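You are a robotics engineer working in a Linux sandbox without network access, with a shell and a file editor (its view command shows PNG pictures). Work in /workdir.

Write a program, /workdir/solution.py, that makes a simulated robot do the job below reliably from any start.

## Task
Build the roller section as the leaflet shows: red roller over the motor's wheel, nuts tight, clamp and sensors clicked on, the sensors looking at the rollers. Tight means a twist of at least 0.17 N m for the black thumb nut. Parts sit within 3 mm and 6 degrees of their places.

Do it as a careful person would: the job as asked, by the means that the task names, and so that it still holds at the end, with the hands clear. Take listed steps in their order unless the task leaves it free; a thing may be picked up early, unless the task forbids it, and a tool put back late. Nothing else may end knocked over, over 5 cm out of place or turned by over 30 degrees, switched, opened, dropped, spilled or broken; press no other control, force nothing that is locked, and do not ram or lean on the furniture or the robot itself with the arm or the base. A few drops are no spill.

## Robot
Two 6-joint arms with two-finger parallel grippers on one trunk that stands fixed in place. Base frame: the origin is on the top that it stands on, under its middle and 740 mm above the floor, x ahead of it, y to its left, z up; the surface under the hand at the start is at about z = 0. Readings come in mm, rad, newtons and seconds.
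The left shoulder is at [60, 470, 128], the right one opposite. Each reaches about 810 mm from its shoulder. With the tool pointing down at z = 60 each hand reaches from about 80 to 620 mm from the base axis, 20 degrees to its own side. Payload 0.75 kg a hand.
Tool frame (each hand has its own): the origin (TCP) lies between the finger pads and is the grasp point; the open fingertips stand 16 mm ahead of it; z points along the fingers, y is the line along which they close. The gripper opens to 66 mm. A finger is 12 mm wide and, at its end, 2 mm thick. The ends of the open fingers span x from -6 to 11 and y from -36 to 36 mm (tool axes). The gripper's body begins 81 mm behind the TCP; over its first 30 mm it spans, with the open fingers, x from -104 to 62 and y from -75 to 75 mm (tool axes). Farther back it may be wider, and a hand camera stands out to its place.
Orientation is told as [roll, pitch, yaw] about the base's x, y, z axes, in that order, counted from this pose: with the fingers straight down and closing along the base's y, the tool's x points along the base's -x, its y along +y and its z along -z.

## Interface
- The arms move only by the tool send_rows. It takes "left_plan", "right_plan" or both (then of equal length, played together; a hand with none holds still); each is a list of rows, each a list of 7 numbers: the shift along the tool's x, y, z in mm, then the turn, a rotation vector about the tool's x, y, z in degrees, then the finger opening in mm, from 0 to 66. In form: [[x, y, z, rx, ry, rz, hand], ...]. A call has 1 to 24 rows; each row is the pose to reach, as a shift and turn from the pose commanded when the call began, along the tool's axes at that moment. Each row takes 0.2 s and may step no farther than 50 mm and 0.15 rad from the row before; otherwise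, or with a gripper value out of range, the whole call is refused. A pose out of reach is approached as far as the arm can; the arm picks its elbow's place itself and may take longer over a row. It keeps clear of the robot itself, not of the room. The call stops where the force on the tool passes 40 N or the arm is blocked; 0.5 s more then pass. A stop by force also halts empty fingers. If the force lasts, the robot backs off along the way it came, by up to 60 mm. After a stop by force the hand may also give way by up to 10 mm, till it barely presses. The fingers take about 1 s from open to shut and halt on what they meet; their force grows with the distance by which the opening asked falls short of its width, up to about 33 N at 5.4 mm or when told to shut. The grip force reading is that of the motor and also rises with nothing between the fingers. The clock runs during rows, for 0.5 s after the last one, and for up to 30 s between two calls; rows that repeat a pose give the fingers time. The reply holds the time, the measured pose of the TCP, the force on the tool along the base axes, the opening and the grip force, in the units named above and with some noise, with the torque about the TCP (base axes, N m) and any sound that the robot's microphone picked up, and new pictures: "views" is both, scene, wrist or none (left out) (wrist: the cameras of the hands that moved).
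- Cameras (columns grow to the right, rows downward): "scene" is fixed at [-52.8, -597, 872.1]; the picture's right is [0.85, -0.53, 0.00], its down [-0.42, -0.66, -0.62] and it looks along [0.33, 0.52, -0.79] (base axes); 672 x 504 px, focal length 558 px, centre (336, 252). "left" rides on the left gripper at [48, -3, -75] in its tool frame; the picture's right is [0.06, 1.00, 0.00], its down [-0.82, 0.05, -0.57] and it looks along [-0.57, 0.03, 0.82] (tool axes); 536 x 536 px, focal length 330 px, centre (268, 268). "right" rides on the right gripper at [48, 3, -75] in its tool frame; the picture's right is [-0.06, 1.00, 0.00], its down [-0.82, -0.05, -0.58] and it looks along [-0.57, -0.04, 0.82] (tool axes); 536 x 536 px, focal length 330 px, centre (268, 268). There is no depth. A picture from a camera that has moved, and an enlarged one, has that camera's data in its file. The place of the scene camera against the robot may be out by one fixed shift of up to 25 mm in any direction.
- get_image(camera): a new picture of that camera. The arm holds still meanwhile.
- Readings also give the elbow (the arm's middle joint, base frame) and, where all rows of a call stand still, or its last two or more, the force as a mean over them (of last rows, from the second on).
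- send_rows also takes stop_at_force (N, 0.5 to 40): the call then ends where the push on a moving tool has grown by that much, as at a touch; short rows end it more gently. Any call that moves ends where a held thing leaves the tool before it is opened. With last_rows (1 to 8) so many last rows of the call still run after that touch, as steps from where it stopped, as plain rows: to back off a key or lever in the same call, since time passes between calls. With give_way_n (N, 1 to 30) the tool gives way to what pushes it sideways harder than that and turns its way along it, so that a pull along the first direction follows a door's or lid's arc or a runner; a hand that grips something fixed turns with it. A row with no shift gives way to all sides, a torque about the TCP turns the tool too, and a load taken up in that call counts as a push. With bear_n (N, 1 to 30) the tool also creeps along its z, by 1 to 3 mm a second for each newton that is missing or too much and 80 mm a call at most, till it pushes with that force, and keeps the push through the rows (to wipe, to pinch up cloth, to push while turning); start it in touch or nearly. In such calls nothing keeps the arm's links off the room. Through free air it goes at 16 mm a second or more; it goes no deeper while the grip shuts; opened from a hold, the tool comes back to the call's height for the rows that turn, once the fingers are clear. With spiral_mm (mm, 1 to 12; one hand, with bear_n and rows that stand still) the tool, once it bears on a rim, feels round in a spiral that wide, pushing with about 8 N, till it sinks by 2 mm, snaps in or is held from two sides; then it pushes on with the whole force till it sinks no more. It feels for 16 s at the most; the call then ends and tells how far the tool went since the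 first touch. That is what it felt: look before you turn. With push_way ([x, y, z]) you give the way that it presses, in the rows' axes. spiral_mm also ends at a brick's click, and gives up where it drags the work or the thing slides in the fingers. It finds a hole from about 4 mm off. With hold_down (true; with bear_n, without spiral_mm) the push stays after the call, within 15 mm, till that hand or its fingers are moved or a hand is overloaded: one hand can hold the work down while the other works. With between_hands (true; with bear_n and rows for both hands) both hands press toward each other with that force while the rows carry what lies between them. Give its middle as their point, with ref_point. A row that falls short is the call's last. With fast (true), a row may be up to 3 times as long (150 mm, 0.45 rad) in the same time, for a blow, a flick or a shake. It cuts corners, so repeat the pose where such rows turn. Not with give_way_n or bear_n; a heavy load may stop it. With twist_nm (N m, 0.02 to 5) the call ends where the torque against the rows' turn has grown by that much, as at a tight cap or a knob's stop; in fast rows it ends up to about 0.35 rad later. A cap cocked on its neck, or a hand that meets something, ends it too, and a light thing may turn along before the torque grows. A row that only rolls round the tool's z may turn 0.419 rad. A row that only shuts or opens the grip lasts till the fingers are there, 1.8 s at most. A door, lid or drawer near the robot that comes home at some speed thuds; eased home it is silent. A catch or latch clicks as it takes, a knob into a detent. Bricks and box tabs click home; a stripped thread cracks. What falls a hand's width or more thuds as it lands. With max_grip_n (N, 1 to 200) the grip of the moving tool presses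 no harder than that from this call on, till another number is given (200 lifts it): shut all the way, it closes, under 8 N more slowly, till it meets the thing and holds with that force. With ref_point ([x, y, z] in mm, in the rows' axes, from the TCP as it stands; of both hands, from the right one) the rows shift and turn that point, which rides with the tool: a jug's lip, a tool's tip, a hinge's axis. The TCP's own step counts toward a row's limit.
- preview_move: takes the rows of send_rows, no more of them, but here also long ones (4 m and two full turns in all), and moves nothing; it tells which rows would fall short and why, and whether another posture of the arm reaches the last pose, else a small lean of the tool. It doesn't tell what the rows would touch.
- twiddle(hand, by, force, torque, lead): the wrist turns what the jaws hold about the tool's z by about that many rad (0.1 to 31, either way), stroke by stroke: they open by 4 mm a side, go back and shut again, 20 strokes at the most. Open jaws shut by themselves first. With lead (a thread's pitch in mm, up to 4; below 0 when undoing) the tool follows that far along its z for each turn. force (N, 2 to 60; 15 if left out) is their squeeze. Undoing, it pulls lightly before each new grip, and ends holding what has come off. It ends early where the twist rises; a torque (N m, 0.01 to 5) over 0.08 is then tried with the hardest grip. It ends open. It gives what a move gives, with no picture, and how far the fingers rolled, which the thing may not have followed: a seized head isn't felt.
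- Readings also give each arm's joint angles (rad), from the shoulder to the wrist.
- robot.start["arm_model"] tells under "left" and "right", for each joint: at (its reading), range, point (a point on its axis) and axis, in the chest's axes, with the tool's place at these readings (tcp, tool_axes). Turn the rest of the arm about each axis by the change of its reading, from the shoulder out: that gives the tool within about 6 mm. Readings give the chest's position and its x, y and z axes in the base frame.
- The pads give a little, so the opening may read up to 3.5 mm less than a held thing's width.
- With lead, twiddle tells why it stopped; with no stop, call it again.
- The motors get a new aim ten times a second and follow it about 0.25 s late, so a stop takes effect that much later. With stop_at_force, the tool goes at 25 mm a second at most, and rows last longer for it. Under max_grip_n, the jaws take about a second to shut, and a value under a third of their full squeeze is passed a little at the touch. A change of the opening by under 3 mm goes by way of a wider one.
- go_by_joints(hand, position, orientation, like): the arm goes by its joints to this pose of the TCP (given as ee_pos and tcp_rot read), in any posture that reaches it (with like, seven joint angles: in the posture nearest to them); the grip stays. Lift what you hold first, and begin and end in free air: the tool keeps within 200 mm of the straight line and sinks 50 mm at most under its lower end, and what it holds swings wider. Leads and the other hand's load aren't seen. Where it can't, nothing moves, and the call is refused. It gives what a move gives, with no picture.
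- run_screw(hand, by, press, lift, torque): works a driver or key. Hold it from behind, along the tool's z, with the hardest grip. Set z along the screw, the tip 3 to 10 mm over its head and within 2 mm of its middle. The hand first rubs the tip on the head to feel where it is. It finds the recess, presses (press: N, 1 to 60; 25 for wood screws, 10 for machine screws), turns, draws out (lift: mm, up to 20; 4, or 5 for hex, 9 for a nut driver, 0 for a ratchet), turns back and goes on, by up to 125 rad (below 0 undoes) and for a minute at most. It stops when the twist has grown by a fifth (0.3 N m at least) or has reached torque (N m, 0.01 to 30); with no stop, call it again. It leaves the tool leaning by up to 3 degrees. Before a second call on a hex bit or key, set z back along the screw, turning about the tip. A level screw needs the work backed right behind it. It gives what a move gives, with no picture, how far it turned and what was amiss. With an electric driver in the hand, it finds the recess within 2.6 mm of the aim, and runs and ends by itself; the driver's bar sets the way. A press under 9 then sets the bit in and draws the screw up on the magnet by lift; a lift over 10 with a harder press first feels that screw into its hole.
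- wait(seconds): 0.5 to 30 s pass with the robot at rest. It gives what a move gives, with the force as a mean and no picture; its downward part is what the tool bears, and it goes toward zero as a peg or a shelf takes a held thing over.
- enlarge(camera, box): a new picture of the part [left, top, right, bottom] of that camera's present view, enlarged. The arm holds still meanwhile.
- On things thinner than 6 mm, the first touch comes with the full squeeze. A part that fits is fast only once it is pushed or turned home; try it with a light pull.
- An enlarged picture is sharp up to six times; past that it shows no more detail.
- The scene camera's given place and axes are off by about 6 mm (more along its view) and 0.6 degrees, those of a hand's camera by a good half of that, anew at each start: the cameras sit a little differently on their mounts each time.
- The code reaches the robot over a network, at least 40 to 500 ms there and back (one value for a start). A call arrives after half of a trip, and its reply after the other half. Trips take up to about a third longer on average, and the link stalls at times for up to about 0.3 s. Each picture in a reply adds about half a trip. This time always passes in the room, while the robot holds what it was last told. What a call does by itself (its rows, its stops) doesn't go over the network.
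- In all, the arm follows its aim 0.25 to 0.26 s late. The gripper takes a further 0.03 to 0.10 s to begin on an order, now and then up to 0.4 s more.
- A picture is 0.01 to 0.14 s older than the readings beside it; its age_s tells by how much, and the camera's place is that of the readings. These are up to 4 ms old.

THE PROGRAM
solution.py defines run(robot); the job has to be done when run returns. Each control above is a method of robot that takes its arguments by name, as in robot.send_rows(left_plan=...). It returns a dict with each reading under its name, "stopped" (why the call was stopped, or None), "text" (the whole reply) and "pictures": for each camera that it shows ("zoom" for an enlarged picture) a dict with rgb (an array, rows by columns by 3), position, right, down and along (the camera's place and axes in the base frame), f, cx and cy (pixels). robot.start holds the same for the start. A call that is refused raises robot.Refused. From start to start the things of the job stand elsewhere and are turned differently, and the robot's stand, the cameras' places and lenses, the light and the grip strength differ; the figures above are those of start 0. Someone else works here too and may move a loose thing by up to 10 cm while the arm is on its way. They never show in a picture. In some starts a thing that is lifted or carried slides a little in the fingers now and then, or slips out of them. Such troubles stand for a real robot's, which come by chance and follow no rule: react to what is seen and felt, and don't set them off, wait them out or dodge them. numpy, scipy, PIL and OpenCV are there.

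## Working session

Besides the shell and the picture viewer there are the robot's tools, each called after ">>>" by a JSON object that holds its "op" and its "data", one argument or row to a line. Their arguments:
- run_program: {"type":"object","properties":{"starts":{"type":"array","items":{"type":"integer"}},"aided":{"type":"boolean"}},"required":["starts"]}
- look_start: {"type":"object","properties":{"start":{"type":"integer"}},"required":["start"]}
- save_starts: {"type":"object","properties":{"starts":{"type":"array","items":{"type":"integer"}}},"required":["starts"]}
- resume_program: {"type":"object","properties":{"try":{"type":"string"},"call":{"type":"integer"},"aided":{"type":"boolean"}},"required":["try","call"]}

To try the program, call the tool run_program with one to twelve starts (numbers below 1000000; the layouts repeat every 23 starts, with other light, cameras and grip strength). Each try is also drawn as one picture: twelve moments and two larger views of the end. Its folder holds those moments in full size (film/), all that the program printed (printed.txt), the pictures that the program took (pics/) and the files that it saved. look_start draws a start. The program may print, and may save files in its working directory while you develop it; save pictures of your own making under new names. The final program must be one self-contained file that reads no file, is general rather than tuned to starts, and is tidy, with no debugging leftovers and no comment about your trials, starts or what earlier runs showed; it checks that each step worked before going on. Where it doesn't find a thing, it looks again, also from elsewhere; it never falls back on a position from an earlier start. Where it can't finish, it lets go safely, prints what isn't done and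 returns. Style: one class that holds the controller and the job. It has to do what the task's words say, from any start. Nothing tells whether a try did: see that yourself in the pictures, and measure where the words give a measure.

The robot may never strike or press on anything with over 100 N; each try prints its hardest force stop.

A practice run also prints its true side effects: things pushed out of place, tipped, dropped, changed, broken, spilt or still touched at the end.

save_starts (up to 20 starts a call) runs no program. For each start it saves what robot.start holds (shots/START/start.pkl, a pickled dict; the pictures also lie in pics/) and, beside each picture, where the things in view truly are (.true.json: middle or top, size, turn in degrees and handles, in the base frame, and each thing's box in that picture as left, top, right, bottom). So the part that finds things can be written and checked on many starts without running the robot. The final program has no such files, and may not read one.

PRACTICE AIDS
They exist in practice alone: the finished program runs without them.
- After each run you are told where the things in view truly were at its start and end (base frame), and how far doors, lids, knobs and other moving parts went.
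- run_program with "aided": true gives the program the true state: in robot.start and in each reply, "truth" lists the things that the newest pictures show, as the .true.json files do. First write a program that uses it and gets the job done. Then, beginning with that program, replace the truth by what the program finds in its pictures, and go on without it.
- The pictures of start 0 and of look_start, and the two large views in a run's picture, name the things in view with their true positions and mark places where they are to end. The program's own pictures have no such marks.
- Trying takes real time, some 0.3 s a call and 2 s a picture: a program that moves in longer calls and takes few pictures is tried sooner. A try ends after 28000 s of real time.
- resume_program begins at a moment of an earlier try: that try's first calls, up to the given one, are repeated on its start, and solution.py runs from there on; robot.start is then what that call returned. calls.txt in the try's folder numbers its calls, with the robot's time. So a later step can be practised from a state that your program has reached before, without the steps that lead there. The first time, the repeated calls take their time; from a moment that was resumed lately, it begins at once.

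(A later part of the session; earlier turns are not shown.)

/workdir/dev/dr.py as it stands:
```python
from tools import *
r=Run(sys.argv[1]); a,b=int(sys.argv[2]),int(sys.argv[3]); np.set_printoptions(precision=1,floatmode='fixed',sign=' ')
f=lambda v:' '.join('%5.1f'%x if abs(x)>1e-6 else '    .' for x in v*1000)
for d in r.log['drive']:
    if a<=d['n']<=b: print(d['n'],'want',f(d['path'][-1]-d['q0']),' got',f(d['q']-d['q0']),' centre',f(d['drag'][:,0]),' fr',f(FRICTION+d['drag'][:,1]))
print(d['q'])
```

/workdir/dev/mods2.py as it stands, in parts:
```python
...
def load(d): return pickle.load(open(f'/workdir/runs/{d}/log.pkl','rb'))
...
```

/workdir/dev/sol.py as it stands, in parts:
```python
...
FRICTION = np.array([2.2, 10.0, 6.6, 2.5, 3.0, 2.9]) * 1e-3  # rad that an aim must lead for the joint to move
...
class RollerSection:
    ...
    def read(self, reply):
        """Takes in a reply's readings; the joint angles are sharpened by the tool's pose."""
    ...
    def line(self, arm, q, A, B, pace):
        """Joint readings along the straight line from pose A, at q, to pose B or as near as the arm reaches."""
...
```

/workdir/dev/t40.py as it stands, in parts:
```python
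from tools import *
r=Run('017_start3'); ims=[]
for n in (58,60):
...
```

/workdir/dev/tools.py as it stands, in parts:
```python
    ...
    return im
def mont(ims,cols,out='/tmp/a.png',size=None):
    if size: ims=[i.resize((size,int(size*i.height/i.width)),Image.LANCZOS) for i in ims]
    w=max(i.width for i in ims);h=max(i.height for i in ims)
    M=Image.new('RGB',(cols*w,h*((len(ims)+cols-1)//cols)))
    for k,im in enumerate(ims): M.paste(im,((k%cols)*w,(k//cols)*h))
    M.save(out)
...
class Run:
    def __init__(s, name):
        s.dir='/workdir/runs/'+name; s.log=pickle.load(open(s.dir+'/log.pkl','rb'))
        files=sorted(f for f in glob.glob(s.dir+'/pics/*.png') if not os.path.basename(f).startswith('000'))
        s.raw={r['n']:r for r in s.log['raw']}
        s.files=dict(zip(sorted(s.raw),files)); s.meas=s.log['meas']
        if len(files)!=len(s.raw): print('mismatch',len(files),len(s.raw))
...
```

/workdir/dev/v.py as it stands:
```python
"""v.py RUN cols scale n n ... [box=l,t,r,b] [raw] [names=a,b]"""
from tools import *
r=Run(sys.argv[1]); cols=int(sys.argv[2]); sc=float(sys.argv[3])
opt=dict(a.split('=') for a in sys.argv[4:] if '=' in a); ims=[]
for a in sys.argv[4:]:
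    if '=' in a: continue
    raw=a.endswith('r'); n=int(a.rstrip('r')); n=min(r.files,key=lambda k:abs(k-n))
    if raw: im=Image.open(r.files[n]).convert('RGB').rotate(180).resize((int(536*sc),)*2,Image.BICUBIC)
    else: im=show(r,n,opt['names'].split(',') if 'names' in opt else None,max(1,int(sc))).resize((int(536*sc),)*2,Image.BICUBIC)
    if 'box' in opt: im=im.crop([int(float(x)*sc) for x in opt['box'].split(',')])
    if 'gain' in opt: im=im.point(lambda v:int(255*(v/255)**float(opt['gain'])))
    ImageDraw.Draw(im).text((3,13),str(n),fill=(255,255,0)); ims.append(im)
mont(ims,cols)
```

```bash
cd /workdir/runs; for s in 0 3 8 11 12 13; do echo "== $s"; grep -h "^   #[0-9]* \(send_rows\|go_by\)" 017_start$s/dev.txt | sed 's/#[0-9]*//; s/[0-9.-]\+/N/g' | cut -c1-260 | sort | uniq -c | sort -rn | head -8; tail -1 017_start$s/dev.txt; done; ls 017_start0; cat 017_start0/printed.txt | tail -20 | cut -c1-400
```

```text
== 0
      3     send_rows: None heard: snap
      1     send_rows: None heard: pop
calls 1350 t 2394.7 cpu 254.941711155
== 3
      3     send_rows: None heard: snap
calls 2539 t 4875.5 cpu 442.747632041
== 8
   2888     send_rows: None stops so far: N
     33     send_rows: None right hand out of reach, approached as far as the arm can: row N (row N: the arm would meet the robot's body; short by N mm and N rad) / stops so far: N
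      8     send_rows: None right hand out of reach, approached as far as the arm can: row N (row N: joint N at its end (N is at the shoulder); short by N mm and N rad) / stops so far: N
      3     send_rows: None right hand out of reach, approached as far as the arm can: row N (row N: the arm is stretched; short by N mm and N rad) / stops so far: N
      1     send_rows: stopped in row N (right hand): the arm was blocked (arm near the robot's body); the commanded pose is now the measured one stops so far: N / stopped in row N (right hand): the arm was blocked (arm near the robot's body); the commanded pose is no
      1     send_rows: None heard: snap / stops so far: N
calls 3112 t 4938.6 cpu 396.00933817
== 11
      3     send_rows: None heard: snap
calls 2135 t 3570.8 cpu 308.891334285
== 12
      3     send_rows: None heard: snap
calls 1536 t 2866.2 cpu 278.939005171
== 13
    958     send_rows: None stops so far: N, the hardest at N N
     46     send_rows: None right hand out of reach, approached as far as the arm can: row N (row N: the arm would meet the robot's body; short by N mm and N rad)
      5     send_rows: None right hand out of reach, approached as far as the arm can: row N (row N: the arm is stretched; short by N mm and N rad)
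      3     send_rows: None right hand out of reach, approached as far as the arm can: row N (row N: joint N at its end (N is at the shoulder); short by N mm and N rad)
      2     send_rows: None heard: snap / stops so far: N, the hardest at N N
      1     send_rows: stopped in row N (right hand): the force on the tool passed its limit at N N (the readings are from after the stop); the commanded pose is now the measured one stops so far: N, the hardest at N N / stopped in row N (right hand): the force on the
calls 1464 t 2421.7 cpu 242.612399361
calls.txt
dev.txt
film
film.png
log.pkl
pics
printed.txt
solution.py
state_0.pkl
state_1.pkl
state_10.pkl
state_11.pkl
state_12.pkl
state_13.pkl
state_14.pkl
state_15.pkl
state_16.pkl
state_17.pkl
state_18.pkl
state_19.pkl
state_2.pkl
state_20.pkl
state_3.pkl
state_4.pkl
state_5.pkl
state_6.pkl
state_7.pkl
state_8.pkl
state_9.pkl
0 1 [2 the green frame doesn't sit right] 3 [4 the nut doesn't sit right] [5 the nut doesn't sit right] 6 7 8 9 10 11 12 13 14 15 16 17 18 19 
```

```bash
cd /workdir/runs; grep -n "==== step\|FAILED\|!!" 017_start11/dev.txt | cut -c1-120 | head -50; awk '/==== step 15/,/==== step 16/' 017_start11/dev.txt | grep -v "pic \[" | cut -c1-150 | head -70
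```

```text
55:==== step 0 motor call 63
220:  !! insert: the motor doesn't go onto its seat
325:==== step 1 clamp call 273
379:==== step 2 green frame call 320
422:==== step 3 pink frame call 374
464:==== step 4 nut call 413
548:==== step 5 nut call 575
633:==== step 6 nut call 737
732:  !! inspect: the nut doesn't sit right
733:FAILED 6 the nut doesn't sit right
734:==== step 7 nut call 927
833:  !! inspect: the nut doesn't sit right
834:FAILED 7 the nut doesn't sit right
835:==== step 8 steel roller call 1111
885:==== step 9 steel roller call 1151
931:==== step 10 steel roller call 1177
978:==== step 11 steel roller call 1204
1025:==== step 12 steel roller call 1239
1072:==== step 13 red roller call 1266
1118:==== step 14 rail call 1301
1160:==== step 15 rail call 1328
1353:  !! insert: the rail doesn't go onto its seat
1545:  !! insert: the rail doesn't go onto its seat
1727:  !! insert: the rail doesn't go onto its seat
1728:FAILED 15 the rail doesn't go onto its seat
1729:==== step 16 stop call 2001
1780:==== step 17 stop call 2035
1827:==== step 18 sensor call 2065
1866:==== step 19 sensor call 2090
==== step 15 rail call 1328
#1328 t=2255 cpu=210 free_hands
#1328 t=2255 cpu=210 fetch rail 
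#1328 t=2255 cpu=212 pick right rail cost 2.40 [336.49 -194.51 17.87 | -0.53 -7.69 -7.87]
   #1336 servo 1 calls from [1.07 0.37 -0.05 | 0.01 -0.12 -0.29] to [0.52 -0.32 -0.24 | -0.22 0.03 0.08]
   #1337 fingers 0 -> 11.0 33.2
   picked True
#1338 t=2278 cpu=214 insert right  
   held in plate [1.24 -33.84 95.53 | 0.34 0.49 -0.46] F [-2.7, -5.2, -3.6] w 11.0
   held in plate [3.41 -35.31 76.48 | 0.07 -1.34 -0.46] F [-4.8, -8.2, -3.6] w 11.0
   #1357 servo 14 calls from [-0.22 4.20 -7.36 | 1.34 0.09 0.20] to [-0.13 -0.96 -3.83 | -0.09 1.02 -0.05]
   held in plate [-5.26 -34.67 69.21 | 1.07 0.22 -0.17] F [1.7, 3.1, 0.4] w 11.0
   #1372 servo 14 calls from [-0.33 -4.02 -0.22 | -0.23 1.06 -0.09] to [-1.29 0.18 -4.08 | 0.70 0.03 -0.09]
#1372 t=2335 cpu=219 dip right 8.607435202095449
#1373 t=2337 cpu=219 dip right 5.179601130875927
   held in plate [-2.20 -33.09 68.07 | -0.30 0.09 0.72] F [-2.8, -8.2, -0.6] w 11.0
#1375 t=2340 cpu=220 dip right -4.057314901140148
#1376 t=2342 cpu=220 dip right -4.0785129728291345
   held in plate [-3.43 -31.46 72.86 | 0.09 0.93 0.66] F [0.9, 1.6, -1.9] w 11.0
   #1381 servo 3 calls from [-3.91 -1.99 -3.88 | -0.93 0.07 -0.91] to [-0.60 0.11 -2.63 | -0.37 -1.01 -0.12]
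   held in plate [-1.42 -35.24 71.64 | -1.12 0.54 -0.16] F [-3.7, -6.5, -3.9] w 11.0
   #1387 servo 5 calls from [-0.61 -0.07 -2.65 | -0.52 -1.13 -0.09] to [-0.66 -0.20 -2.53 | -0.42 -1.20 0.07]
#1387 t=2360 cpu=222 dip right 7.023108015477323
   held in plate [3.65 -35.11 69.66 | -1.17 -1.47 -0.48] F [5.0, 10.6, 3.1] w 11.0
#1389 t=2362 cpu=224 dip right -4.28712500114003
#1390 t=2366 cpu=224 dip right -4.691128877943802
   held in plate [4.60 -34.96 72.61 | -0.71 -1.27 -0.32] F [4.2, 7.7, 0.2] w 11.0
   #1406 servo 14 calls from [-0.77 4.73 -3.45 | 1.28 -0.69 0.07] to [-2.76 4.36 -1.70 | 0.03 0.03 -0.78]
   held in plate [2.38 -32.34 67.64 | 0.06 -1.64 1.50] F [-0.5, -6.5, 1.3] w 11.1
   #1421 servo 14 calls from [-3.00 2.28 1.50 | 1.64 0.08 -1.76] to [-1.80 2.20 -2.10 | -0.25 -0.24 -0.56]
#1421 t=2413 cpu=227 dip right 6.584732097151477
#1422 t=2414 cpu=227 dip right 2.2987385366427624
   held in plate [2.76 -33.40 66.12 | -0.96 -1.68 0.65] F [-2.1, -6.6, -0.4] w 11.1
#1424 t=2417 cpu=228 dip right -8.093238825389976
#1425 t=2420 cpu=228 dip right -2.4444923083814434
   held in plate [0.53 -35.08 84.42 | 0.06 -2.28 0.42] F [-4.1, -7.6, -1.3] w 11.1
   #1441 servo 14 calls from [-0.31 1.78 -15.14 | 2.28 0.09 -0.68] to [1.09 -2.99 -4.66 | -0.57 -0.26 0.04]
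#1441 t=2444 cpu=229 dip right 9.096847872387944
#1442 t=2446 cpu=229 dip right 9.220469800244732
   held in plate [-14.00 -33.83 69.49 | -0.19 0.55 -1.18] F [-5.0, -12.2, 2.8] w 11.0
#1444 t=2449 cpu=230 dip right -3.2412517485942196
#1445 t=2451 cpu=230 dip right -3.683239600092005
#1446 t=2453 cpu=230 dip right -3.2667626182856697
#1447 t=2455 cpu=231 dip right -2.834527133671804
   held in plate [-20.48 -35.39 72.88 | 0.62 2.04 -1.39] F [1.0, 1.2, -1.1] w 11.0
   #1463 servo 14 calls from [-0.17 -18.64 -3.98 | -2.05 0.58 1.13] to [1.80 -1.35 -2.74 | -0.02 1.42 0.20]
   held in plate [-2.30 -37.34 71.67 | 1.49 -0.00 -0.46] F [-3.9, -10.0, -2.3] w 11.0
   #1476 servo 12 calls from [1.79 -1.09 -2.67 | -0.02 1.49 0.20] to [0.06 -0.52 -2.89 | -0.16 -0.06 0.05]
#1476 t=2498 cpu=233 dip right 7.378930049924893
#1477 t=2500 cpu=233 dip right 5.108129468229553
   held in plate [-4.16 -35.48 68.77 | -0.06 0.44 -0.62] F [4.6, 9.2, 4.2] w 11.0
#1479 t=2502 cpu=234 dip right -3.8167165994042014
   held in plate [-4.55 -35.33 75.12 | 0.47 -0.18 -0.83] F [5.9, 11.1, 1.2] w 11.0
   #1494 servo 13 calls from [0.63 -3.42 -6.10 | 0.18 0.47 0.57] to [0.03 -0.20 -3.12 | -0.10 1.08 0.06]
   held in plate [-3.97 -34.16 69.14 | 0.83 0.75 -0.20] F [-2.1, -4.7, -3.9] w 11.0
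   #1498 servo 3 calls from [-0.36 -2.56 -0.16 | -0.77 0.81 -0.06] to [0.42 0.11 -1.18 | -0.37 0.81 -0.03]
#1498 t=2533 cpu=237 dip right 5.669718469982232
#1499 t=2535 cpu=237 dip right 4.112375650902994
   held in plate [-3.35 -34.23 68.83 | 0.95 0.41 -0.38] F [2.7, 3.1, 2.0] w 11.0
#1501 t=2538 cpu=237 dip right -3.718313751233117
   held in plate [-4.22 -34.43 70.80 | 0.94 0.79 -0.41] F [-1.2, -3.9, -4.1] w 11.0
   #1517 servo 14 calls from [-0.65 -2.79 -1.81 | -0.81 0.93 0.15] to [-0.13 -1.05 -3.62 | -0.31 -0.16 0.01]
   held in plate [-2.35 -35.33 72.20 | -0.27 0.38 -0.28] F [1.9, 3.9, 0.1] w 11.0
   #1519 servo 1 calls from [-0.20 -1.05 -3.21 | -0.37 -0.27 0.03] to [0.10 -0.13 -2.89 | -0.07 -0.32 -0.06]
#1519 t=2564 cpu=238 dip right 7.387117132196924
#1520 t=2566 cpu=238 dip right 3.158350044860658
   held in plate [3.32 -34.87 71.92 | -0.27 -1.22 -0.18] F [1.0, 0.2, 1.1] w 11.0
   held in plate [4.16 -34.78 72.24 | -0.10 -1.14 -0.24] F [0.5, -0.5, 0.8] w 11.0
   #1533 servo 10 calls from [-0.76 3.67 -3.12 | 1.14 -0.08 -0.01] to [-0.20 -0.40 -3.43 | 0.16 -0.38 -0.07]
   held in plate [-3.49 -35.35 68.42 | -0.34 0.66 -0.09] F [-0.4, -0.7, -1.5] w 11.0
```

```bash
cd /workdir/dev; python dr.py 017_start11 1329 1395 | cut -c1-200 | head -70
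```

```text
1329 want -703.4 -947.9 1059.4  -0.7 -113.0 502.2  got -705.3 -951.7 1059.6   0.4 -110.1 500.6  centre   0.3  -3.5   6.0  -1.2  -2.4  -1.2  fr   2.5  13.0   8.7   2.5   5.5   2.8
1330 want 547.1 585.3 -181.7 -135.3 -467.8 1102.0  got 548.8 589.2 -185.5 -133.9 -468.0 1103.5  centre  -0.7  -1.9   1.9   0.1  -0.8  -1.3  fr   1.5  11.0   6.1   1.5   2.6   2.3
1332 want  -4.1  51.4  39.5 -10.8 -88.4  14.1  got  -5.1  48.4  42.2 -10.4 -85.2  15.3  centre  -0.1   0.8   0.1   0.4  -0.8  -0.9  fr   1.3  10.1   6.7   1.6   2.6   2.1
1334 want   1.0  29.5  13.1  -5.4 -45.2   6.5  got   2.6  26.8  16.2  -3.9 -43.9   1.2  centre  -0.6  -0.4   0.9   0.5  -0.2  -0.4  fr   1.1  10.5   6.5   1.6   2.8   1.9
1336 want     .     .     .  -3.8  -5.0   7.6  got   0.0  -0.1  -0.4  -0.2  -3.6   7.0  centre  -0.0  -1.9   2.3   0.9   0.0  -1.7  fr   0.9  10.9   6.0   1.7   2.9   2.4
1340 want 328.5 387.2 -1041.9 207.4 603.4 -1495.3  got 326.6 378.5 -1027.4 206.1 595.3 -1495.5  centre  -0.0  -1.9   2.3   1.7   0.5  -1.8  fr   0.9  10.9   6.0   1.9   3.1   2.4
1342 want   3.7  22.5  33.1   2.4 -45.3  -2.8  got   4.2  23.9  35.9   0.0 -48.8  -1.6  centre  -0.3  -6.5   6.1   1.4  -0.9  -1.9  fr   1.0  12.1   8.8   2.1   4.1   2.4
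1344 want     .   9.8     .  10.4 -21.3  -6.2  got  -0.5  13.5 -12.8   9.0 -14.2   0.5  centre  -0.1  -5.7   6.6   0.7  -1.3  -1.5  fr   0.9  11.9   8.5   2.6   3.9   2.7
1345 want     . -17.1  37.9   2.2 -32.2  -9.5  got  -0.2 -16.5  33.4   3.7 -33.2 -13.7  centre  -0.1  -4.1   6.6   0.4   0.0  -0.5  fr   0.9  11.5   8.5   2.8   4.5   3.4
1346 want     .   2.0     .     .   4.7   4.8  got   0.2   2.1  -6.9  -0.3   7.2   7.9  centre  -0.1  -3.8   6.0   0.6  -0.1  -1.2  fr   0.9  11.8   8.9   2.7   4.5   2.9
1347 want     .   3.5     .  -1.6   4.4  -1.9  got   0.1   4.0  -6.1  -0.1   7.1  -0.2  centre  -0.1  -3.8   6.0   0.6   0.8  -0.6  fr   0.9  11.8   8.9   2.7   3.8   2.4
1348 want     .   2.8     .  -1.9   3.4     .  got   1.7   2.8  -6.4  -2.2   5.9   1.4  centre  -0.1  -3.7   6.0   0.9   1.3  -0.4  fr   0.9  11.7   8.9   2.9   3.4   2.6
1349 want     .   3.3     .  -4.2   3.8     .  got   1.7   2.3  -5.2  -6.1   5.2   0.9  centre  -0.1  -3.7   6.0   0.9   1.7  -0.4  fr   0.9  11.7   8.9   2.8   3.1   2.6
1350 want     . -14.3  33.3  -2.2 -29.3  -1.8  got   0.4 -15.4  31.4  -0.4 -35.3  -0.7  centre  -0.1  -3.9   6.0   0.7   1.8  -0.4  fr   0.9  11.8   8.9   2.7   2.9   2.6
1351 want     .   2.3     .  -3.2   7.2     .  got   1.0   0.5  -2.4  -3.5   7.8   2.0  centre  -0.1  -4.3   5.7   0.8   1.1  -0.2  fr   0.9  11.5   9.0   2.8   2.3   2.7
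1352 want     .   3.0     .  -2.3   1.8     .  got   0.1   0.1   0.6   0.0  -1.3   0.0  centre  -0.1  -4.8   5.7   0.8   1.2  -0.2  fr   0.9  11.8   9.0   2.8   2.3   2.7
1353 want     .   2.6     .  -2.5   2.5     .  got   1.3   1.8  -3.8  -5.0   2.8   0.2  centre  -0.1  -5.4   5.7   1.0   0.9  -0.2  fr   0.9  12.2   9.0   2.9   2.5   2.7
1354 want     .   2.8     .     .   3.4     .  got  -0.0   1.7  -3.4   0.0   2.5   0.0  centre  -0.1  -5.6   5.7   0.8   0.9  -0.2  fr   0.9  12.2   9.0   2.8   2.5   2.7
1355 want     .   3.0     .     .   4.4   1.3  got   0.2   4.9  -8.7  -0.2   5.4   0.3  centre  -0.1  -5.9   5.7   0.8   0.9  -0.2  fr   0.9  12.3   9.0   2.8   2.5   2.7
1356 want     .  -1.4   7.8  -1.4     .   1.5  got  -0.1   0.2   0.1   0.3  -1.3  -0.1  centre  -0.1  -5.4   5.7   0.8   0.9  -0.4  fr   0.9  12.2   9.0   2.8   2.5   2.8
1357 want     .  -2.3   9.0  -1.5     .   1.4  got  -0.4  -5.5  10.9  -0.1  -5.7  -0.3  centre  -0.1  -4.9   3.3   0.9   0.9  -0.6  fr   0.9  12.5  10.3   2.9   2.5   2.9
1359 want     . -15.0  18.4  -4.8     .   2.0  got   2.3 -11.5  17.2  -8.8  -3.4   5.3  centre  -0.1  -5.7   3.7   1.0   0.9  -0.8  fr   0.9  12.1  10.0   2.9   2.5   3.1
1360 want     .  -3.0     .  -1.6   4.4     .  got   0.2  -0.3   0.0   0.0   3.6  -0.7  centre  -0.1  -4.7   3.5   0.8   0.9  -0.5  fr   0.9  12.5  10.1   2.8   2.5   2.9
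1361 want     .  -2.7     .  -2.1     .     .  got   0.4  -0.5  -0.1  -0.4  -5.3   0.1  centre  -0.1  -4.1   3.5   0.8   0.9  -0.5  fr   0.9  12.7  10.1   2.8   2.5   2.9
1362 want     .  -2.2     .  -2.8   6.1     .  got  -0.5  -0.5  -3.0   0.6   4.9  -0.1  centre  -0.1  -3.6   3.5   0.9   0.9  -0.5  fr   0.9  12.9  10.1   2.9   2.5   2.9
1363 want     .     .     .  -2.1   4.4     .  got     .     .     .     .     .     .  centre  -0.1  -3.2   3.5   1.1   0.8  -0.5  fr   0.9  13.0  10.1   3.0   2.5   2.9
1364 want     .     .     .  -2.1   4.4     .  got  -0.0  -0.1  -0.0   0.0   0.1   0.0  centre  -0.1  -3.2   3.5   1.2   0.5  -0.5  fr   0.9  13.0  10.1   3.1   2.7   2.9
1365 want     .     .     .  -2.1   4.4     .  got   0.0  -0.1  -0.4  -0.3   3.3   0.1  centre  -0.1  -3.2   3.5   1.3   0.2  -0.5  fr   0.9  13.0  10.1   3.1   2.9   2.9
1366 want     .     .     .  -1.9   1.6     .  got  -0.1  -0.2  -0.2  -0.0   0.1  -0.0  centre  -0.1  -3.2   3.5   1.4   0.2  -0.5  fr   0.9  13.0  10.1   3.2   2.9   2.9
1367 want     .     .     .  -1.5   1.7     .  got   0.1  -0.0  -0.2   0.0  -0.1   0.0  centre  -0.1  -3.2   3.5   1.5   0.1  -0.5  fr   0.9  13.0  10.1   3.2   3.0   2.9
1368 want     .   0.9     .  -1.7   2.0     .  got   0.0   8.8 -12.2  -2.9   9.2   0.4  centre  -0.1  -3.2   3.5   1.6  -0.0  -0.5  fr   0.9  13.0  10.1   3.2   3.0   2.9
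1369 want     .  -1.3     .     .   5.1     .  got   0.2  -0.9  -3.2  -0.1   8.7  -0.6  centre  -0.1   0.0   3.5   1.5   0.2  -0.5  fr   0.9  11.4  10.1   3.2   2.9   2.9
1370 want     .   1.2     .     .     .   1.9  got  -0.2   0.1  -5.0  -0.5   6.8   4.1  centre  -0.1   0.2   3.5   1.5   0.4  -0.5  fr   0.9  11.5  10.1   3.2   2.8   2.9
1371 want -15.1   4.8     .  39.9     . -20.3  got -10.3   1.6  -5.0  36.5   4.9 -15.4  centre  -0.1  -0.1   3.5   1.5   0.4  -0.3  fr   0.9  11.7  10.1   3.2   2.8   2.7
1372 want     .   5.4     .  -8.6  -1.6     .  got  -0.7   5.8  -6.2 -13.2   5.8  -0.4  centre   1.0  -1.1   3.5   1.4   0.4   0.4  fr   1.7  12.1  10.1   3.3   2.8   3.2
1373 want     .  15.7     .     .     .     .  got  -0.2   7.6  -2.3   0.8  -0.3  -6.0  centre   1.0  -1.0   3.5   1.1   1.1   0.4  fr   1.7  12.0  10.1   3.2   3.4   3.2
1374 want     .   9.4     .     .     .     .  got  -0.6   3.8  -3.8  -1.7   3.4  -4.5  centre   1.0  -1.0   3.5   1.1   1.1   0.4  fr   1.7  12.0  10.1   3.2   3.4   3.2
1376 want     .  -7.4     .     .     .     .  got  -0.5  -0.3  -0.3  -1.0  -5.1  -1.2  centre   1.0  -1.0   3.5   1.1   1.1   0.4  fr   1.7  12.0  10.1   3.2   3.4   3.2
1377 want     .  -7.4     .     .     .     .  got   0.3  -8.2   1.8  -2.0  -4.9   0.3  centre   1.0   1.8   3.5   1.1   1.1   0.4  fr   1.7  13.5  10.1   3.2   3.4   3.2
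1379 want     .   2.3     .  11.5  15.8  16.7  got  -0.2   0.5  -2.7  12.0  16.2  14.8  centre   1.0   1.5   3.5   1.1   1.1   0.4  fr   1.7  13.4  10.1   3.2   3.4   3.2
1380 want     .   3.0     .     .   2.1   1.5  got  -0.1  -0.7   6.6  -0.0  -0.2   5.4  centre   1.0   0.9   3.5   1.2   1.2   0.1  fr   1.7  13.7  10.1   3.2   3.3   3.3
1381 want     .     .     .     .  -4.2  -4.7  got   0.0  -0.1  -0.1  -0.3  -3.8  -6.6  centre   1.0  -0.0   3.5   1.2   1.0   0.5  fr   1.7  14.2  10.1   3.2   3.4   3.1
1383 want     .     .     .     .     .   1.7  got   0.1   0.4  -1.4   0.1  -0.2   0.1  centre   1.0  -0.0   3.5   1.2   1.1   0.3  fr   1.7  14.2  10.1   3.2   3.5   2.9
1384 want     .     .     .     .   2.0   1.8  got  -0.0  -0.3  -0.1   0.0   0.1   0.0  centre   1.0  -0.0   3.5   1.2   1.1   0.2  fr   1.7  14.2  10.1   3.2   3.5   3.0
1385 want     .   0.9     .     .   2.0   1.8  got   0.1  -0.1  -1.9  -0.4   3.2   3.2  centre   1.0  -0.0   3.5   1.2   0.9   0.0  fr   1.7  14.2  10.1   3.2   3.5   3.1
1386 want     .   2.0     .     .     .     .  got  -0.2   2.7  -1.1  -0.0  -1.4  -0.1  centre   1.0  -0.4   3.5   1.2   1.0   0.1  fr   1.7  14.3  10.1   3.2   3.5   3.0
1387 want     .     .     .     .   3.1     .  got  -0.1  -0.3   0.3   0.4   1.8  -0.0  centre   1.0  -0.2   3.5   1.2   1.0   0.1  fr   1.7  14.2  10.1   3.2   3.5   3.0
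1388 want     .  12.8     .     .     .     .  got  -0.6  11.7  -1.1  -0.0   1.4  -1.6  centre   1.0  -0.2   3.5   1.2   0.9   0.1  fr   1.7  14.2  10.1   3.2   3.5   3.0
1390 want     .  -7.8     .     .     .     .  got   0.1  -2.3   6.2  -0.4  -6.5  -2.7  centre   1.0  -0.2   3.5   1.2   0.9   0.1  fr   1.7  14.2  10.1   3.2   3.5   3.0
1391 want     .  -8.5     .     .     .     .  got   0.0  -6.0   1.8   0.2  -0.7   0.0  centre   1.0   2.0   3.5   1.2   0.9   0.1  fr   1.7  15.5  10.1   3.2   3.5   3.0
1393 want     .   2.8     .  12.9 -21.6  -4.4  got  -3.6   0.1   0.5   9.1  -1.1  -4.7  centre   1.0   2.8   3.5   1.2   0.9   0.1  fr   1.7  15.8  10.1   3.2   3.5   3.0
1394 want     .   2.7     .  13.1 -20.8  -4.2  got  -3.8  -0.9   3.0  10.1  -3.3  -4.8  centre   1.0   1.9   3.5   0.7   1.5   0.1  fr   1.7  16.4  10.1   3.5   4.0   3.0
1395 want   5.1   1.8     .     . -20.7   1.7  got   1.8  -1.4  11.0  -3.8 -13.4   0.5  centre   1.0   0.9   3.5   0.3   2.1   0.0  fr   1.7  16.8  10.1   3.8   4.3   2.9
[ 0.9  0.4  1.3  0.0  1.4  0.9]
```

```bash
cd /workdir/dev; cat > t42.py <<'E'
from tools import *
import matplotlib; matplotlib.use('Agg'); import matplotlib.pyplot as plt
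runs=['017_start0','017_start3','017_start11','017_start12']
fig,ax=plt.subplots(8,2,figsize=(16,16))
for i,n in enumerate(runs):
    L=pickle.load(open('/workdir/runs/%s/log.pkl'%n,'rb'))
    for k,side in enumerate(('left','right')):
        D=[d for d in L['drive'] if d['side']==side]
        x=[d['n'] for d in D]
        ax[2*i+k,0].plot(x,[d['drag'][:,0]*1e3 for d in D]); ax[2*i+k,0].set_title(n+side+' centre'); ax[2*i+k,0].grid()
        ax[2*i+k,1].plot(x,[(d['drag'][:,1]+FRICTION)*1e3 for d in D]); ax[2*i+k,1].grid()
plt.tight_layout(); plt.savefig('/tmp/a.png',dpi=90)
E
python t42.py
```

```text
Traceback (most recent call last):
  File "/workdir/dev/t42.py", line 2, in <module>
    import matplotlib; matplotlib.use('Agg'); import matplotlib.pyplot as plt
    ^^^^^^^^^^^^^^^^^
ModuleNotFoundError: No module named 'matplotlib'
```

View /tmp/a.png

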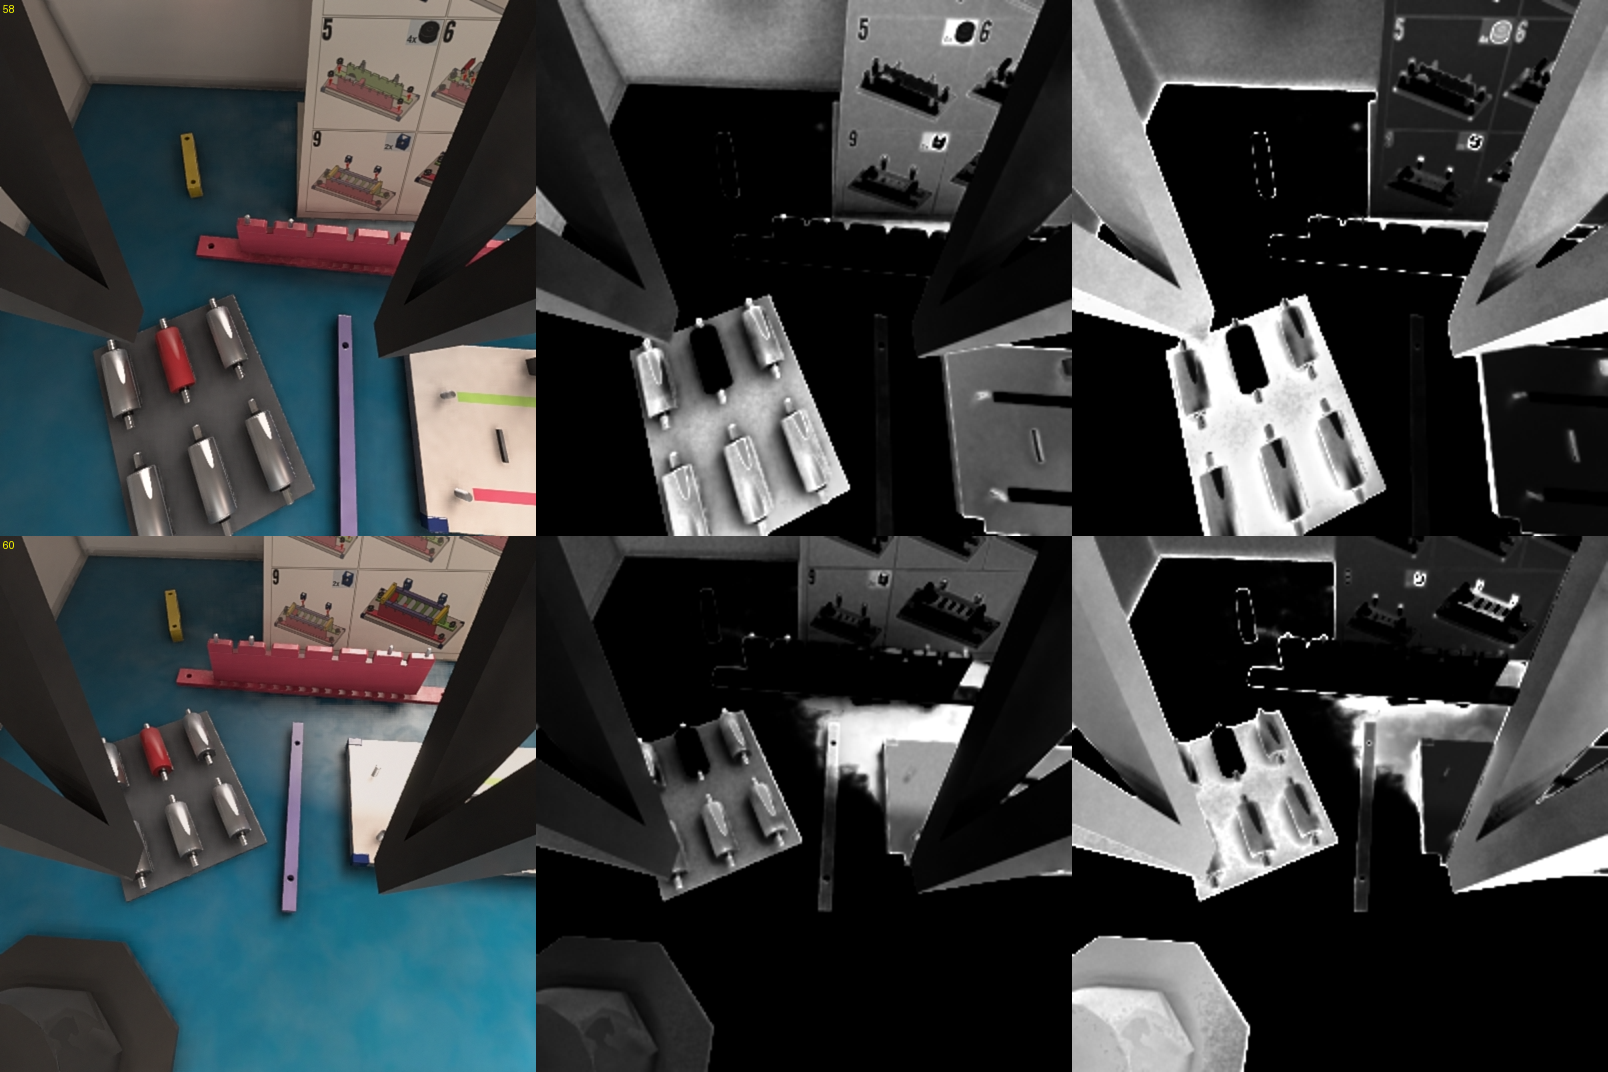

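```bash
cd /workdir/dev; cat >> tools.py <<'E'

COLS=[(230,50,50),(40,170,40),(50,80,240),(230,160,0),(170,50,200),(0,180,180),(0,0,0),(130,130,130)]
def plot(series,title='',size=(780,230),ylim=None,dots=False):
    im=Image.new('RGB',size,'white'); d=ImageDraw.Draw(im); W,H=size
    X=np.concatenate([np.asarray(x,float) for x,y in series]); Y=np.concatenate([np.asarray(y,float) for x,y in series])
    x0,x1=X.min(),X.max()+1e-9; y0,y1=ylim or (Y.min(),Y.max()+1e-9)
    fx=lambda x:35+(np.asarray(x)-x0)/(x1-x0)*(W-45); fy=lambda y:H-14-(np.asarray(y)-y0)/(y1-y0)*(H-28)
    for v in np.linspace(y0,y1,5): d.line([35,fy(v),W-10,fy(v)],fill=(215,215,215)); d.text((2,fy(v)-5),'%.3g'%v,fill=0)
    for v in np.linspace(x0,x1,6): d.text((fx(v)-12,H-12),'%.4g'%v,fill=0)
    for k,(x,y) in enumerate(series):
        P=list(zip(fx(x),fy(y)))
        if dots:
            for u,v in P: d.ellipse([u-1,v-1,u+1,v+1],fill=COLS[k%8])
        else: d.line(P,fill=COLS[k%8])
    d.text((40,1),title,fill=0); return im
E
cat > t42.py <<'E'
from tools import *
runs=['017_start0','017_start3','017_start11','017_start12']; ims=[]
for i,n in enumerate(runs):
    L=pickle.load(open('/workdir/runs/%s/log.pkl'%n,'rb'))
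    for k,side in enumerate(('left','right')):
        D=[d for d in L['drive'] if d['side']==side]
        x=[d['n'] for d in D]; G=np.array([d['drag'] for d in D])*1e3
        ims+=[plot([(x,G[:,j,0]) for j in range(6)],n+side+' centre (red q1, green shoulder, blue elbow)',(780,170),(-12,12)),plot([(x,G[:,j,1]+FRICTION[j]*1e3) for j in range(6)],'friction',(780,170),(0,20))]
mont(ims,2)
E
python t42.py
```

```text
(no output)
```

View /tmp/a.png

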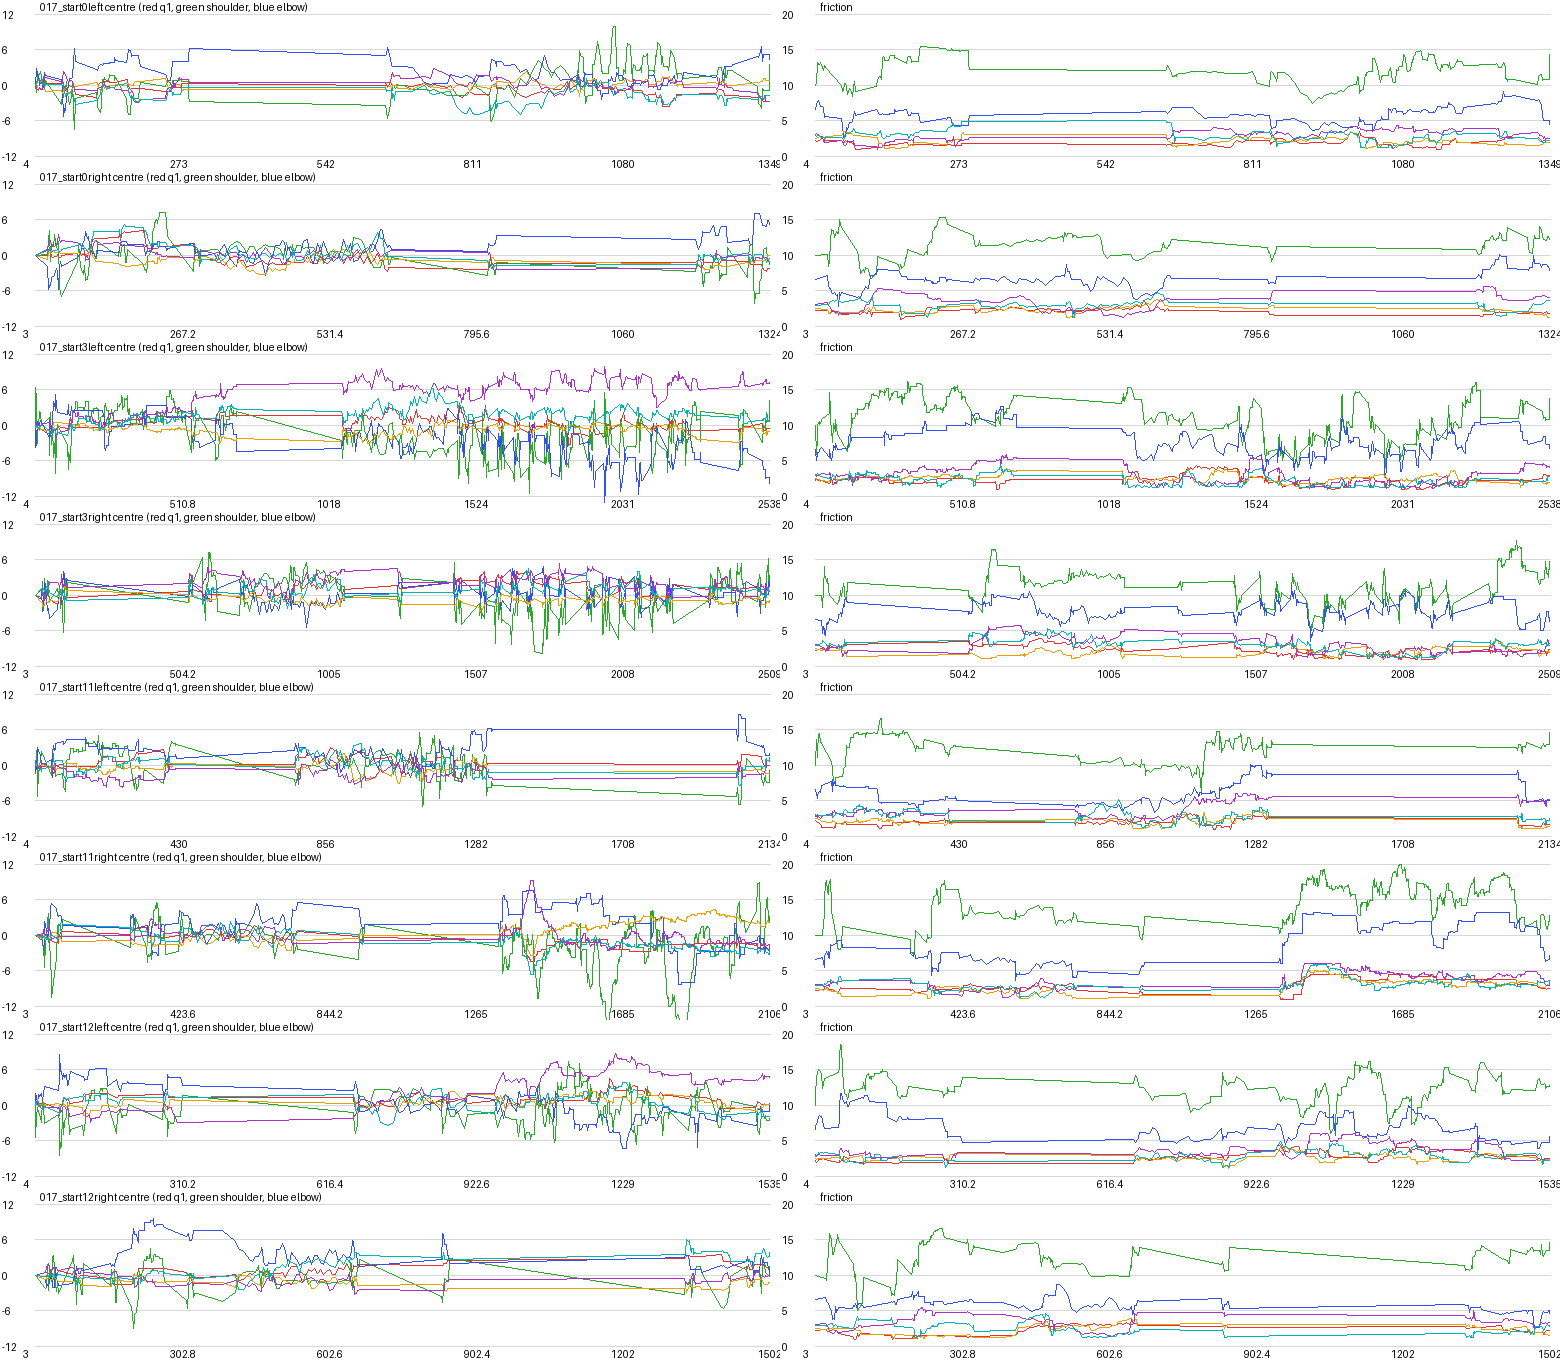

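```bash
cd /workdir/dev; python v.py 017_start11 3 1 1341 1343 1358 1375 1378 1389; awk '/==== step 15/,/==== step 16/' ../runs/017_start11/dev.txt | cut -c1-150 | head -36
```

```text
==== step 15 rail call 1328
#1328 t=2255 cpu=210 free_hands
#1328 t=2255 cpu=210 fetch rail 
#1328 t=2255 cpu=212 pick right rail cost 2.40 [336.49 -194.51 17.87 | -0.53 -7.69 -7.87]
   pic [1331] r rail sup 0.98 n 143 move [-1.00 0.17 0.28 | -0.00 -0.02 -0.15] sd [0.85 0.06 0.66 | 0.26 0.23 0.05] sw 0.9 
   pic [1333] r rail sup 0.98 n 157 move [0.19 0.18 0.28 | -0.02 -0.00 0.02] sd [0.86 0.06 0.55 | 0.26 0.19 0.04] sw 0.6 
   pic [1335] r rail sup 0.98 n 169 move [0.23 -0.18 0.28 | 0.02 0.01 -0.01] sd [0.83 0.06 0.47 | 0.26 0.16 0.03] sw 0.4 
   #1336 servo 1 calls from [1.07 0.37 -0.05 | 0.01 -0.12 -0.29] to [0.52 -0.32 -0.24 | -0.22 0.03 0.08]
   #1337 fingers 0 -> 11.0 33.2
   pic [1338] r rail sup 0.97 n 146 move [-0.26 -0.40 0.16 | 0.02 0.02 0.01] sd [0.94 0.08 0.46 | 0.40 0.21 0.04] sw 0.5 
   picked True
#1338 t=2278 cpu=214 insert right  
   pic [1341] r plate sup 0.92 n 63 move [-0.11 -1.06 0.14 | -0.13 -0.14 -0.00] sd [0.25 0.10 0.49 | 0.14 0.11 0.07] sw 1.2 
   pic [1341] r pink frame sup 0.00 n 0 move [0.00 0.00 0.00 | 0.00 0.00 0.00] sd [0.28 0.11 0.49 | 0.15 0.12 0.07] sw 0.0 
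   pic [1341] r rail sup 0.55 n 139 move [0.46 0.06 -0.18 | 0.11 0.26 -0.09] sd [0.88 0.18 0.50 | 0.93 0.24 0.05] sw 0.7 
   pic [1341] r rail sup 0.55 n 136 move [4.06 -0.11 2.96 | 0.04 -0.63 -0.24] sd [2.09 0.36 1.15 | 1.89 0.33 0.05] sw 0.5 wide
   held in plate [1.24 -33.84 95.53 | 0.34 0.49 -0.46] F [-2.7, -5.2, -3.6] w 11.0
   pic [1343] r plate sup 0.77 n 69 move [0.18 -0.17 -0.16 | 0.02 -0.03 -0.02] sd [0.23 0.12 0.43 | 0.14 0.11 0.05] sw 0.8 
   pic [1343] r pink frame sup 0.23 n 12 move [0.07 0.10 0.15 | -0.01 -0.04 0.02] sd [0.24 0.10 0.41 | 0.15 0.12 0.05] sw 0.9 
   pic [1343] r rail sup 0.56 n 117 move [0.19 -0.00 0.00 | 0.02 0.06 -0.03] sd [0.82 0.18 0.47 | 0.91 0.19 0.03] sw 0.8 
   pic [1343] r rail sup 0.58 n 119 move [4.77 -0.21 4.34 | -0.02 -1.28 -0.19] sd [2.06 0.36 1.09 | 1.86 0.30 0.04] sw 0.5 wide
   held in plate [3.41 -35.31 76.48 | 0.07 -1.34 -0.46] F [-4.8, -8.2, -3.6] w 11.0
   #1357 servo 14 calls from [-0.22 4.20 -7.36 | 1.34 0.09 0.20] to [-0.13 -0.96 -3.83 | -0.09 1.02 -0.05]
   pic [1358] r plate sup 0.81 n 69 move [0.10 -0.01 -0.31 | -0.00 -0.02 0.02] sd [0.22 0.11 0.40 | 0.14 0.10 0.06] sw 0.5 
   pic [1358] r pink frame sup 0.00 n 0 move [0.00 0.00 0.00 | 0.00 0.00 0.00] sd [0.23 0.12 0.40 | 0.15 0.12 0.06] sw 0.0 
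   pic [1358] r rail sup 0.29 n 131 move [0.08 0.07 0.36 | 0.16 -0.22 -0.03] sd [1.76 0.35 0.90 | 1.85 0.28 0.03] sw -0.1 
   pic [1358] r rail sup 0.50 n 116 move [-3.03 0.25 -3.93 | 0.04 0.12 0.05] sd [2.14 0.44 1.25 | 2.31 0.35 0.05] sw 0.4 wide
   held in plate [-5.26 -34.67 69.21 | 1.07 0.22 -0.17] F [1.7, 3.1, 0.4] w 11.0
   #1372 servo 14 calls from [-0.33 -4.02 -0.22 | -0.23 1.06 -0.09] to [-1.29 0.18 -4.08 | 0.70 0.03 -0.09]
#1372 t=2335 cpu=219 dip right 8.607435202095449
#1373 t=2337 cpu=219 dip right 5.179601130875927
   pic [1375] r plate sup 0.79 n 68 move [-0.03 -0.34 0.08 | -0.02 -0.04 0.00] sd [0.25 0.13 0.45 | 0.16 0.12 0.06] sw 0.8 
   pic [1375] r pink frame sup 0.70 n 7 move [0.00 -0.02 0.01 | 0.00 0.00 -0.00] sd [0.26 0.11 0.44 | 0.16 0.13 0.06] sw 0.2 
   pic [1375] r rail sup 0.45 n 106 move [-0.07 0.04 -0.21 | -0.13 0.13 0.12] sd [1.77 0.44 0.95 | 2.30 0.30 0.04] sw -0.1 
   pic [1375] r rail sup 0.67 n 118 move [-1.46 -0.09 -0.54 | -0.27 1.19 0.34] sd [2.08 0.47 1.20 | 2.45 0.31 0.04] sw 0.9 wide
   held in plate [-2.20 -33.09 68.07 | -0.30 0.09 0.72] F [-2.8, -8.2, -0.6] w 11.0
```

View /tmp/a.png

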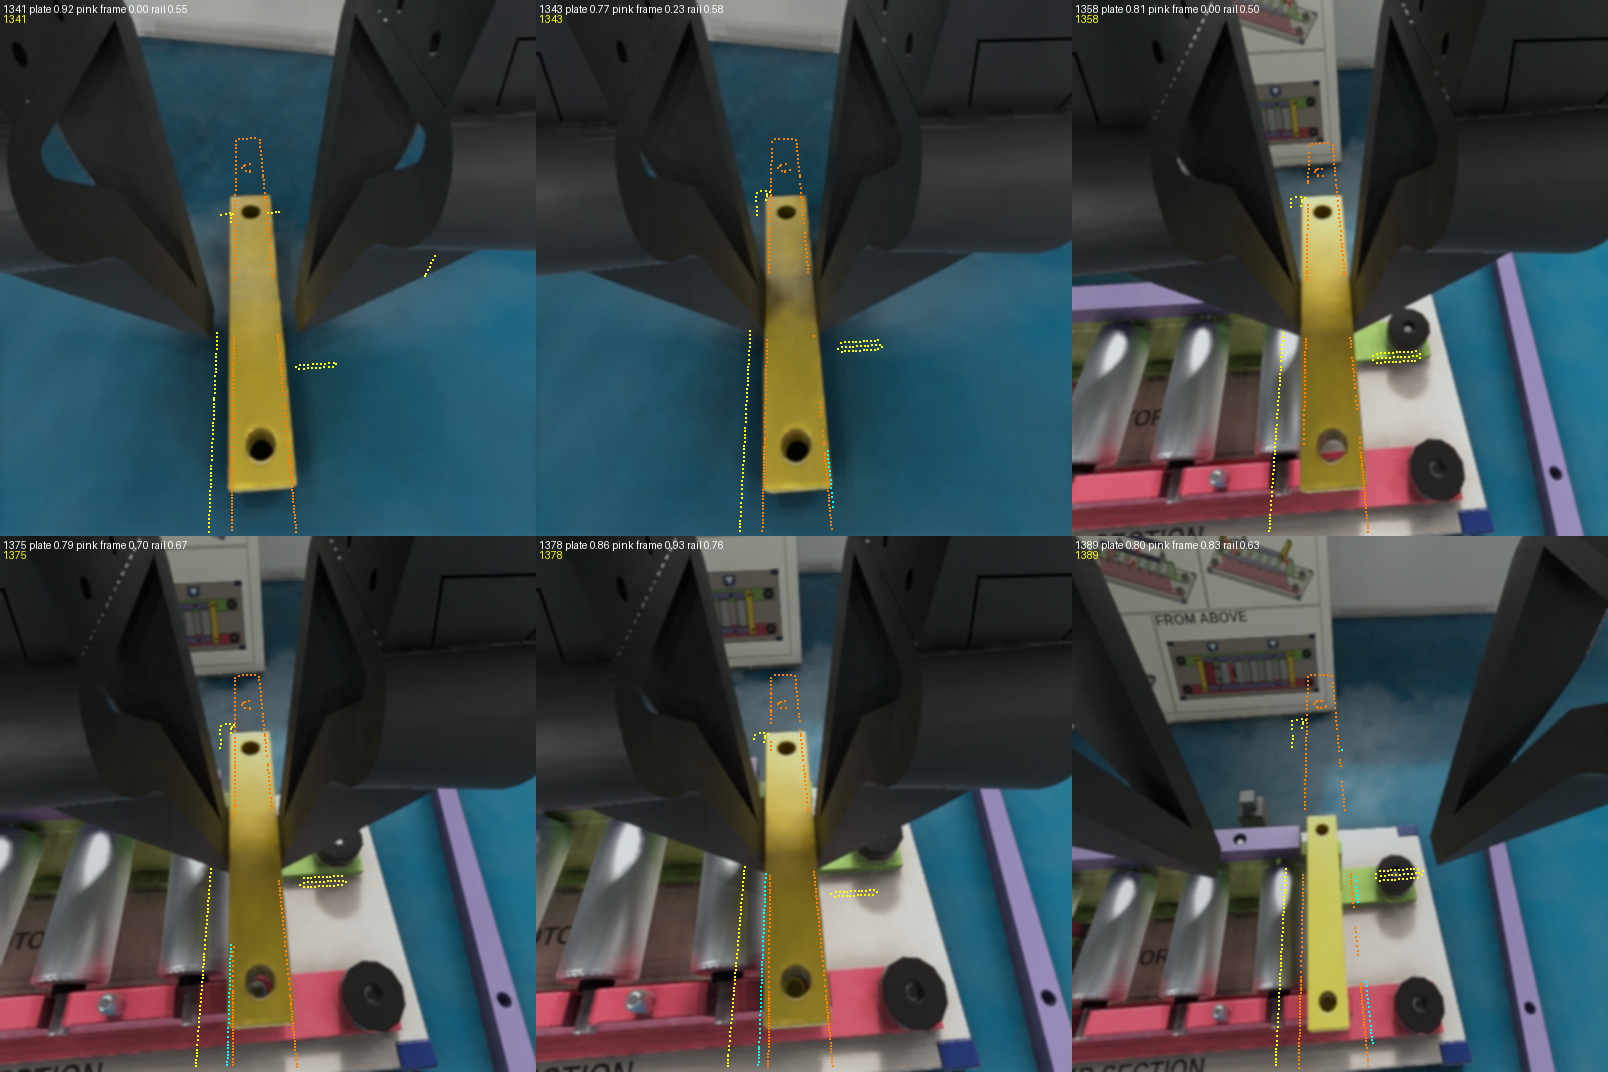

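```bash
cd /workdir/dev; ls ../runs/017_start11/pics | grep png | sort -n | tail -3; python - <<'E'
s=open('tools.py').read()
s=s.replace("if not os.path.basename(f).startswith('000'))","if not os.path.basename(f).startswith('000')); files.sort(key=lambda f:int(os.path.basename(f).split('_')[0]))")
open('tools.py','w').write(s)
E
python v.py 017_start11 3 1 1341 1343 1358 1375 1378 1389
```

```text
2205_left.png
2209_left.png
2213_left.png
```

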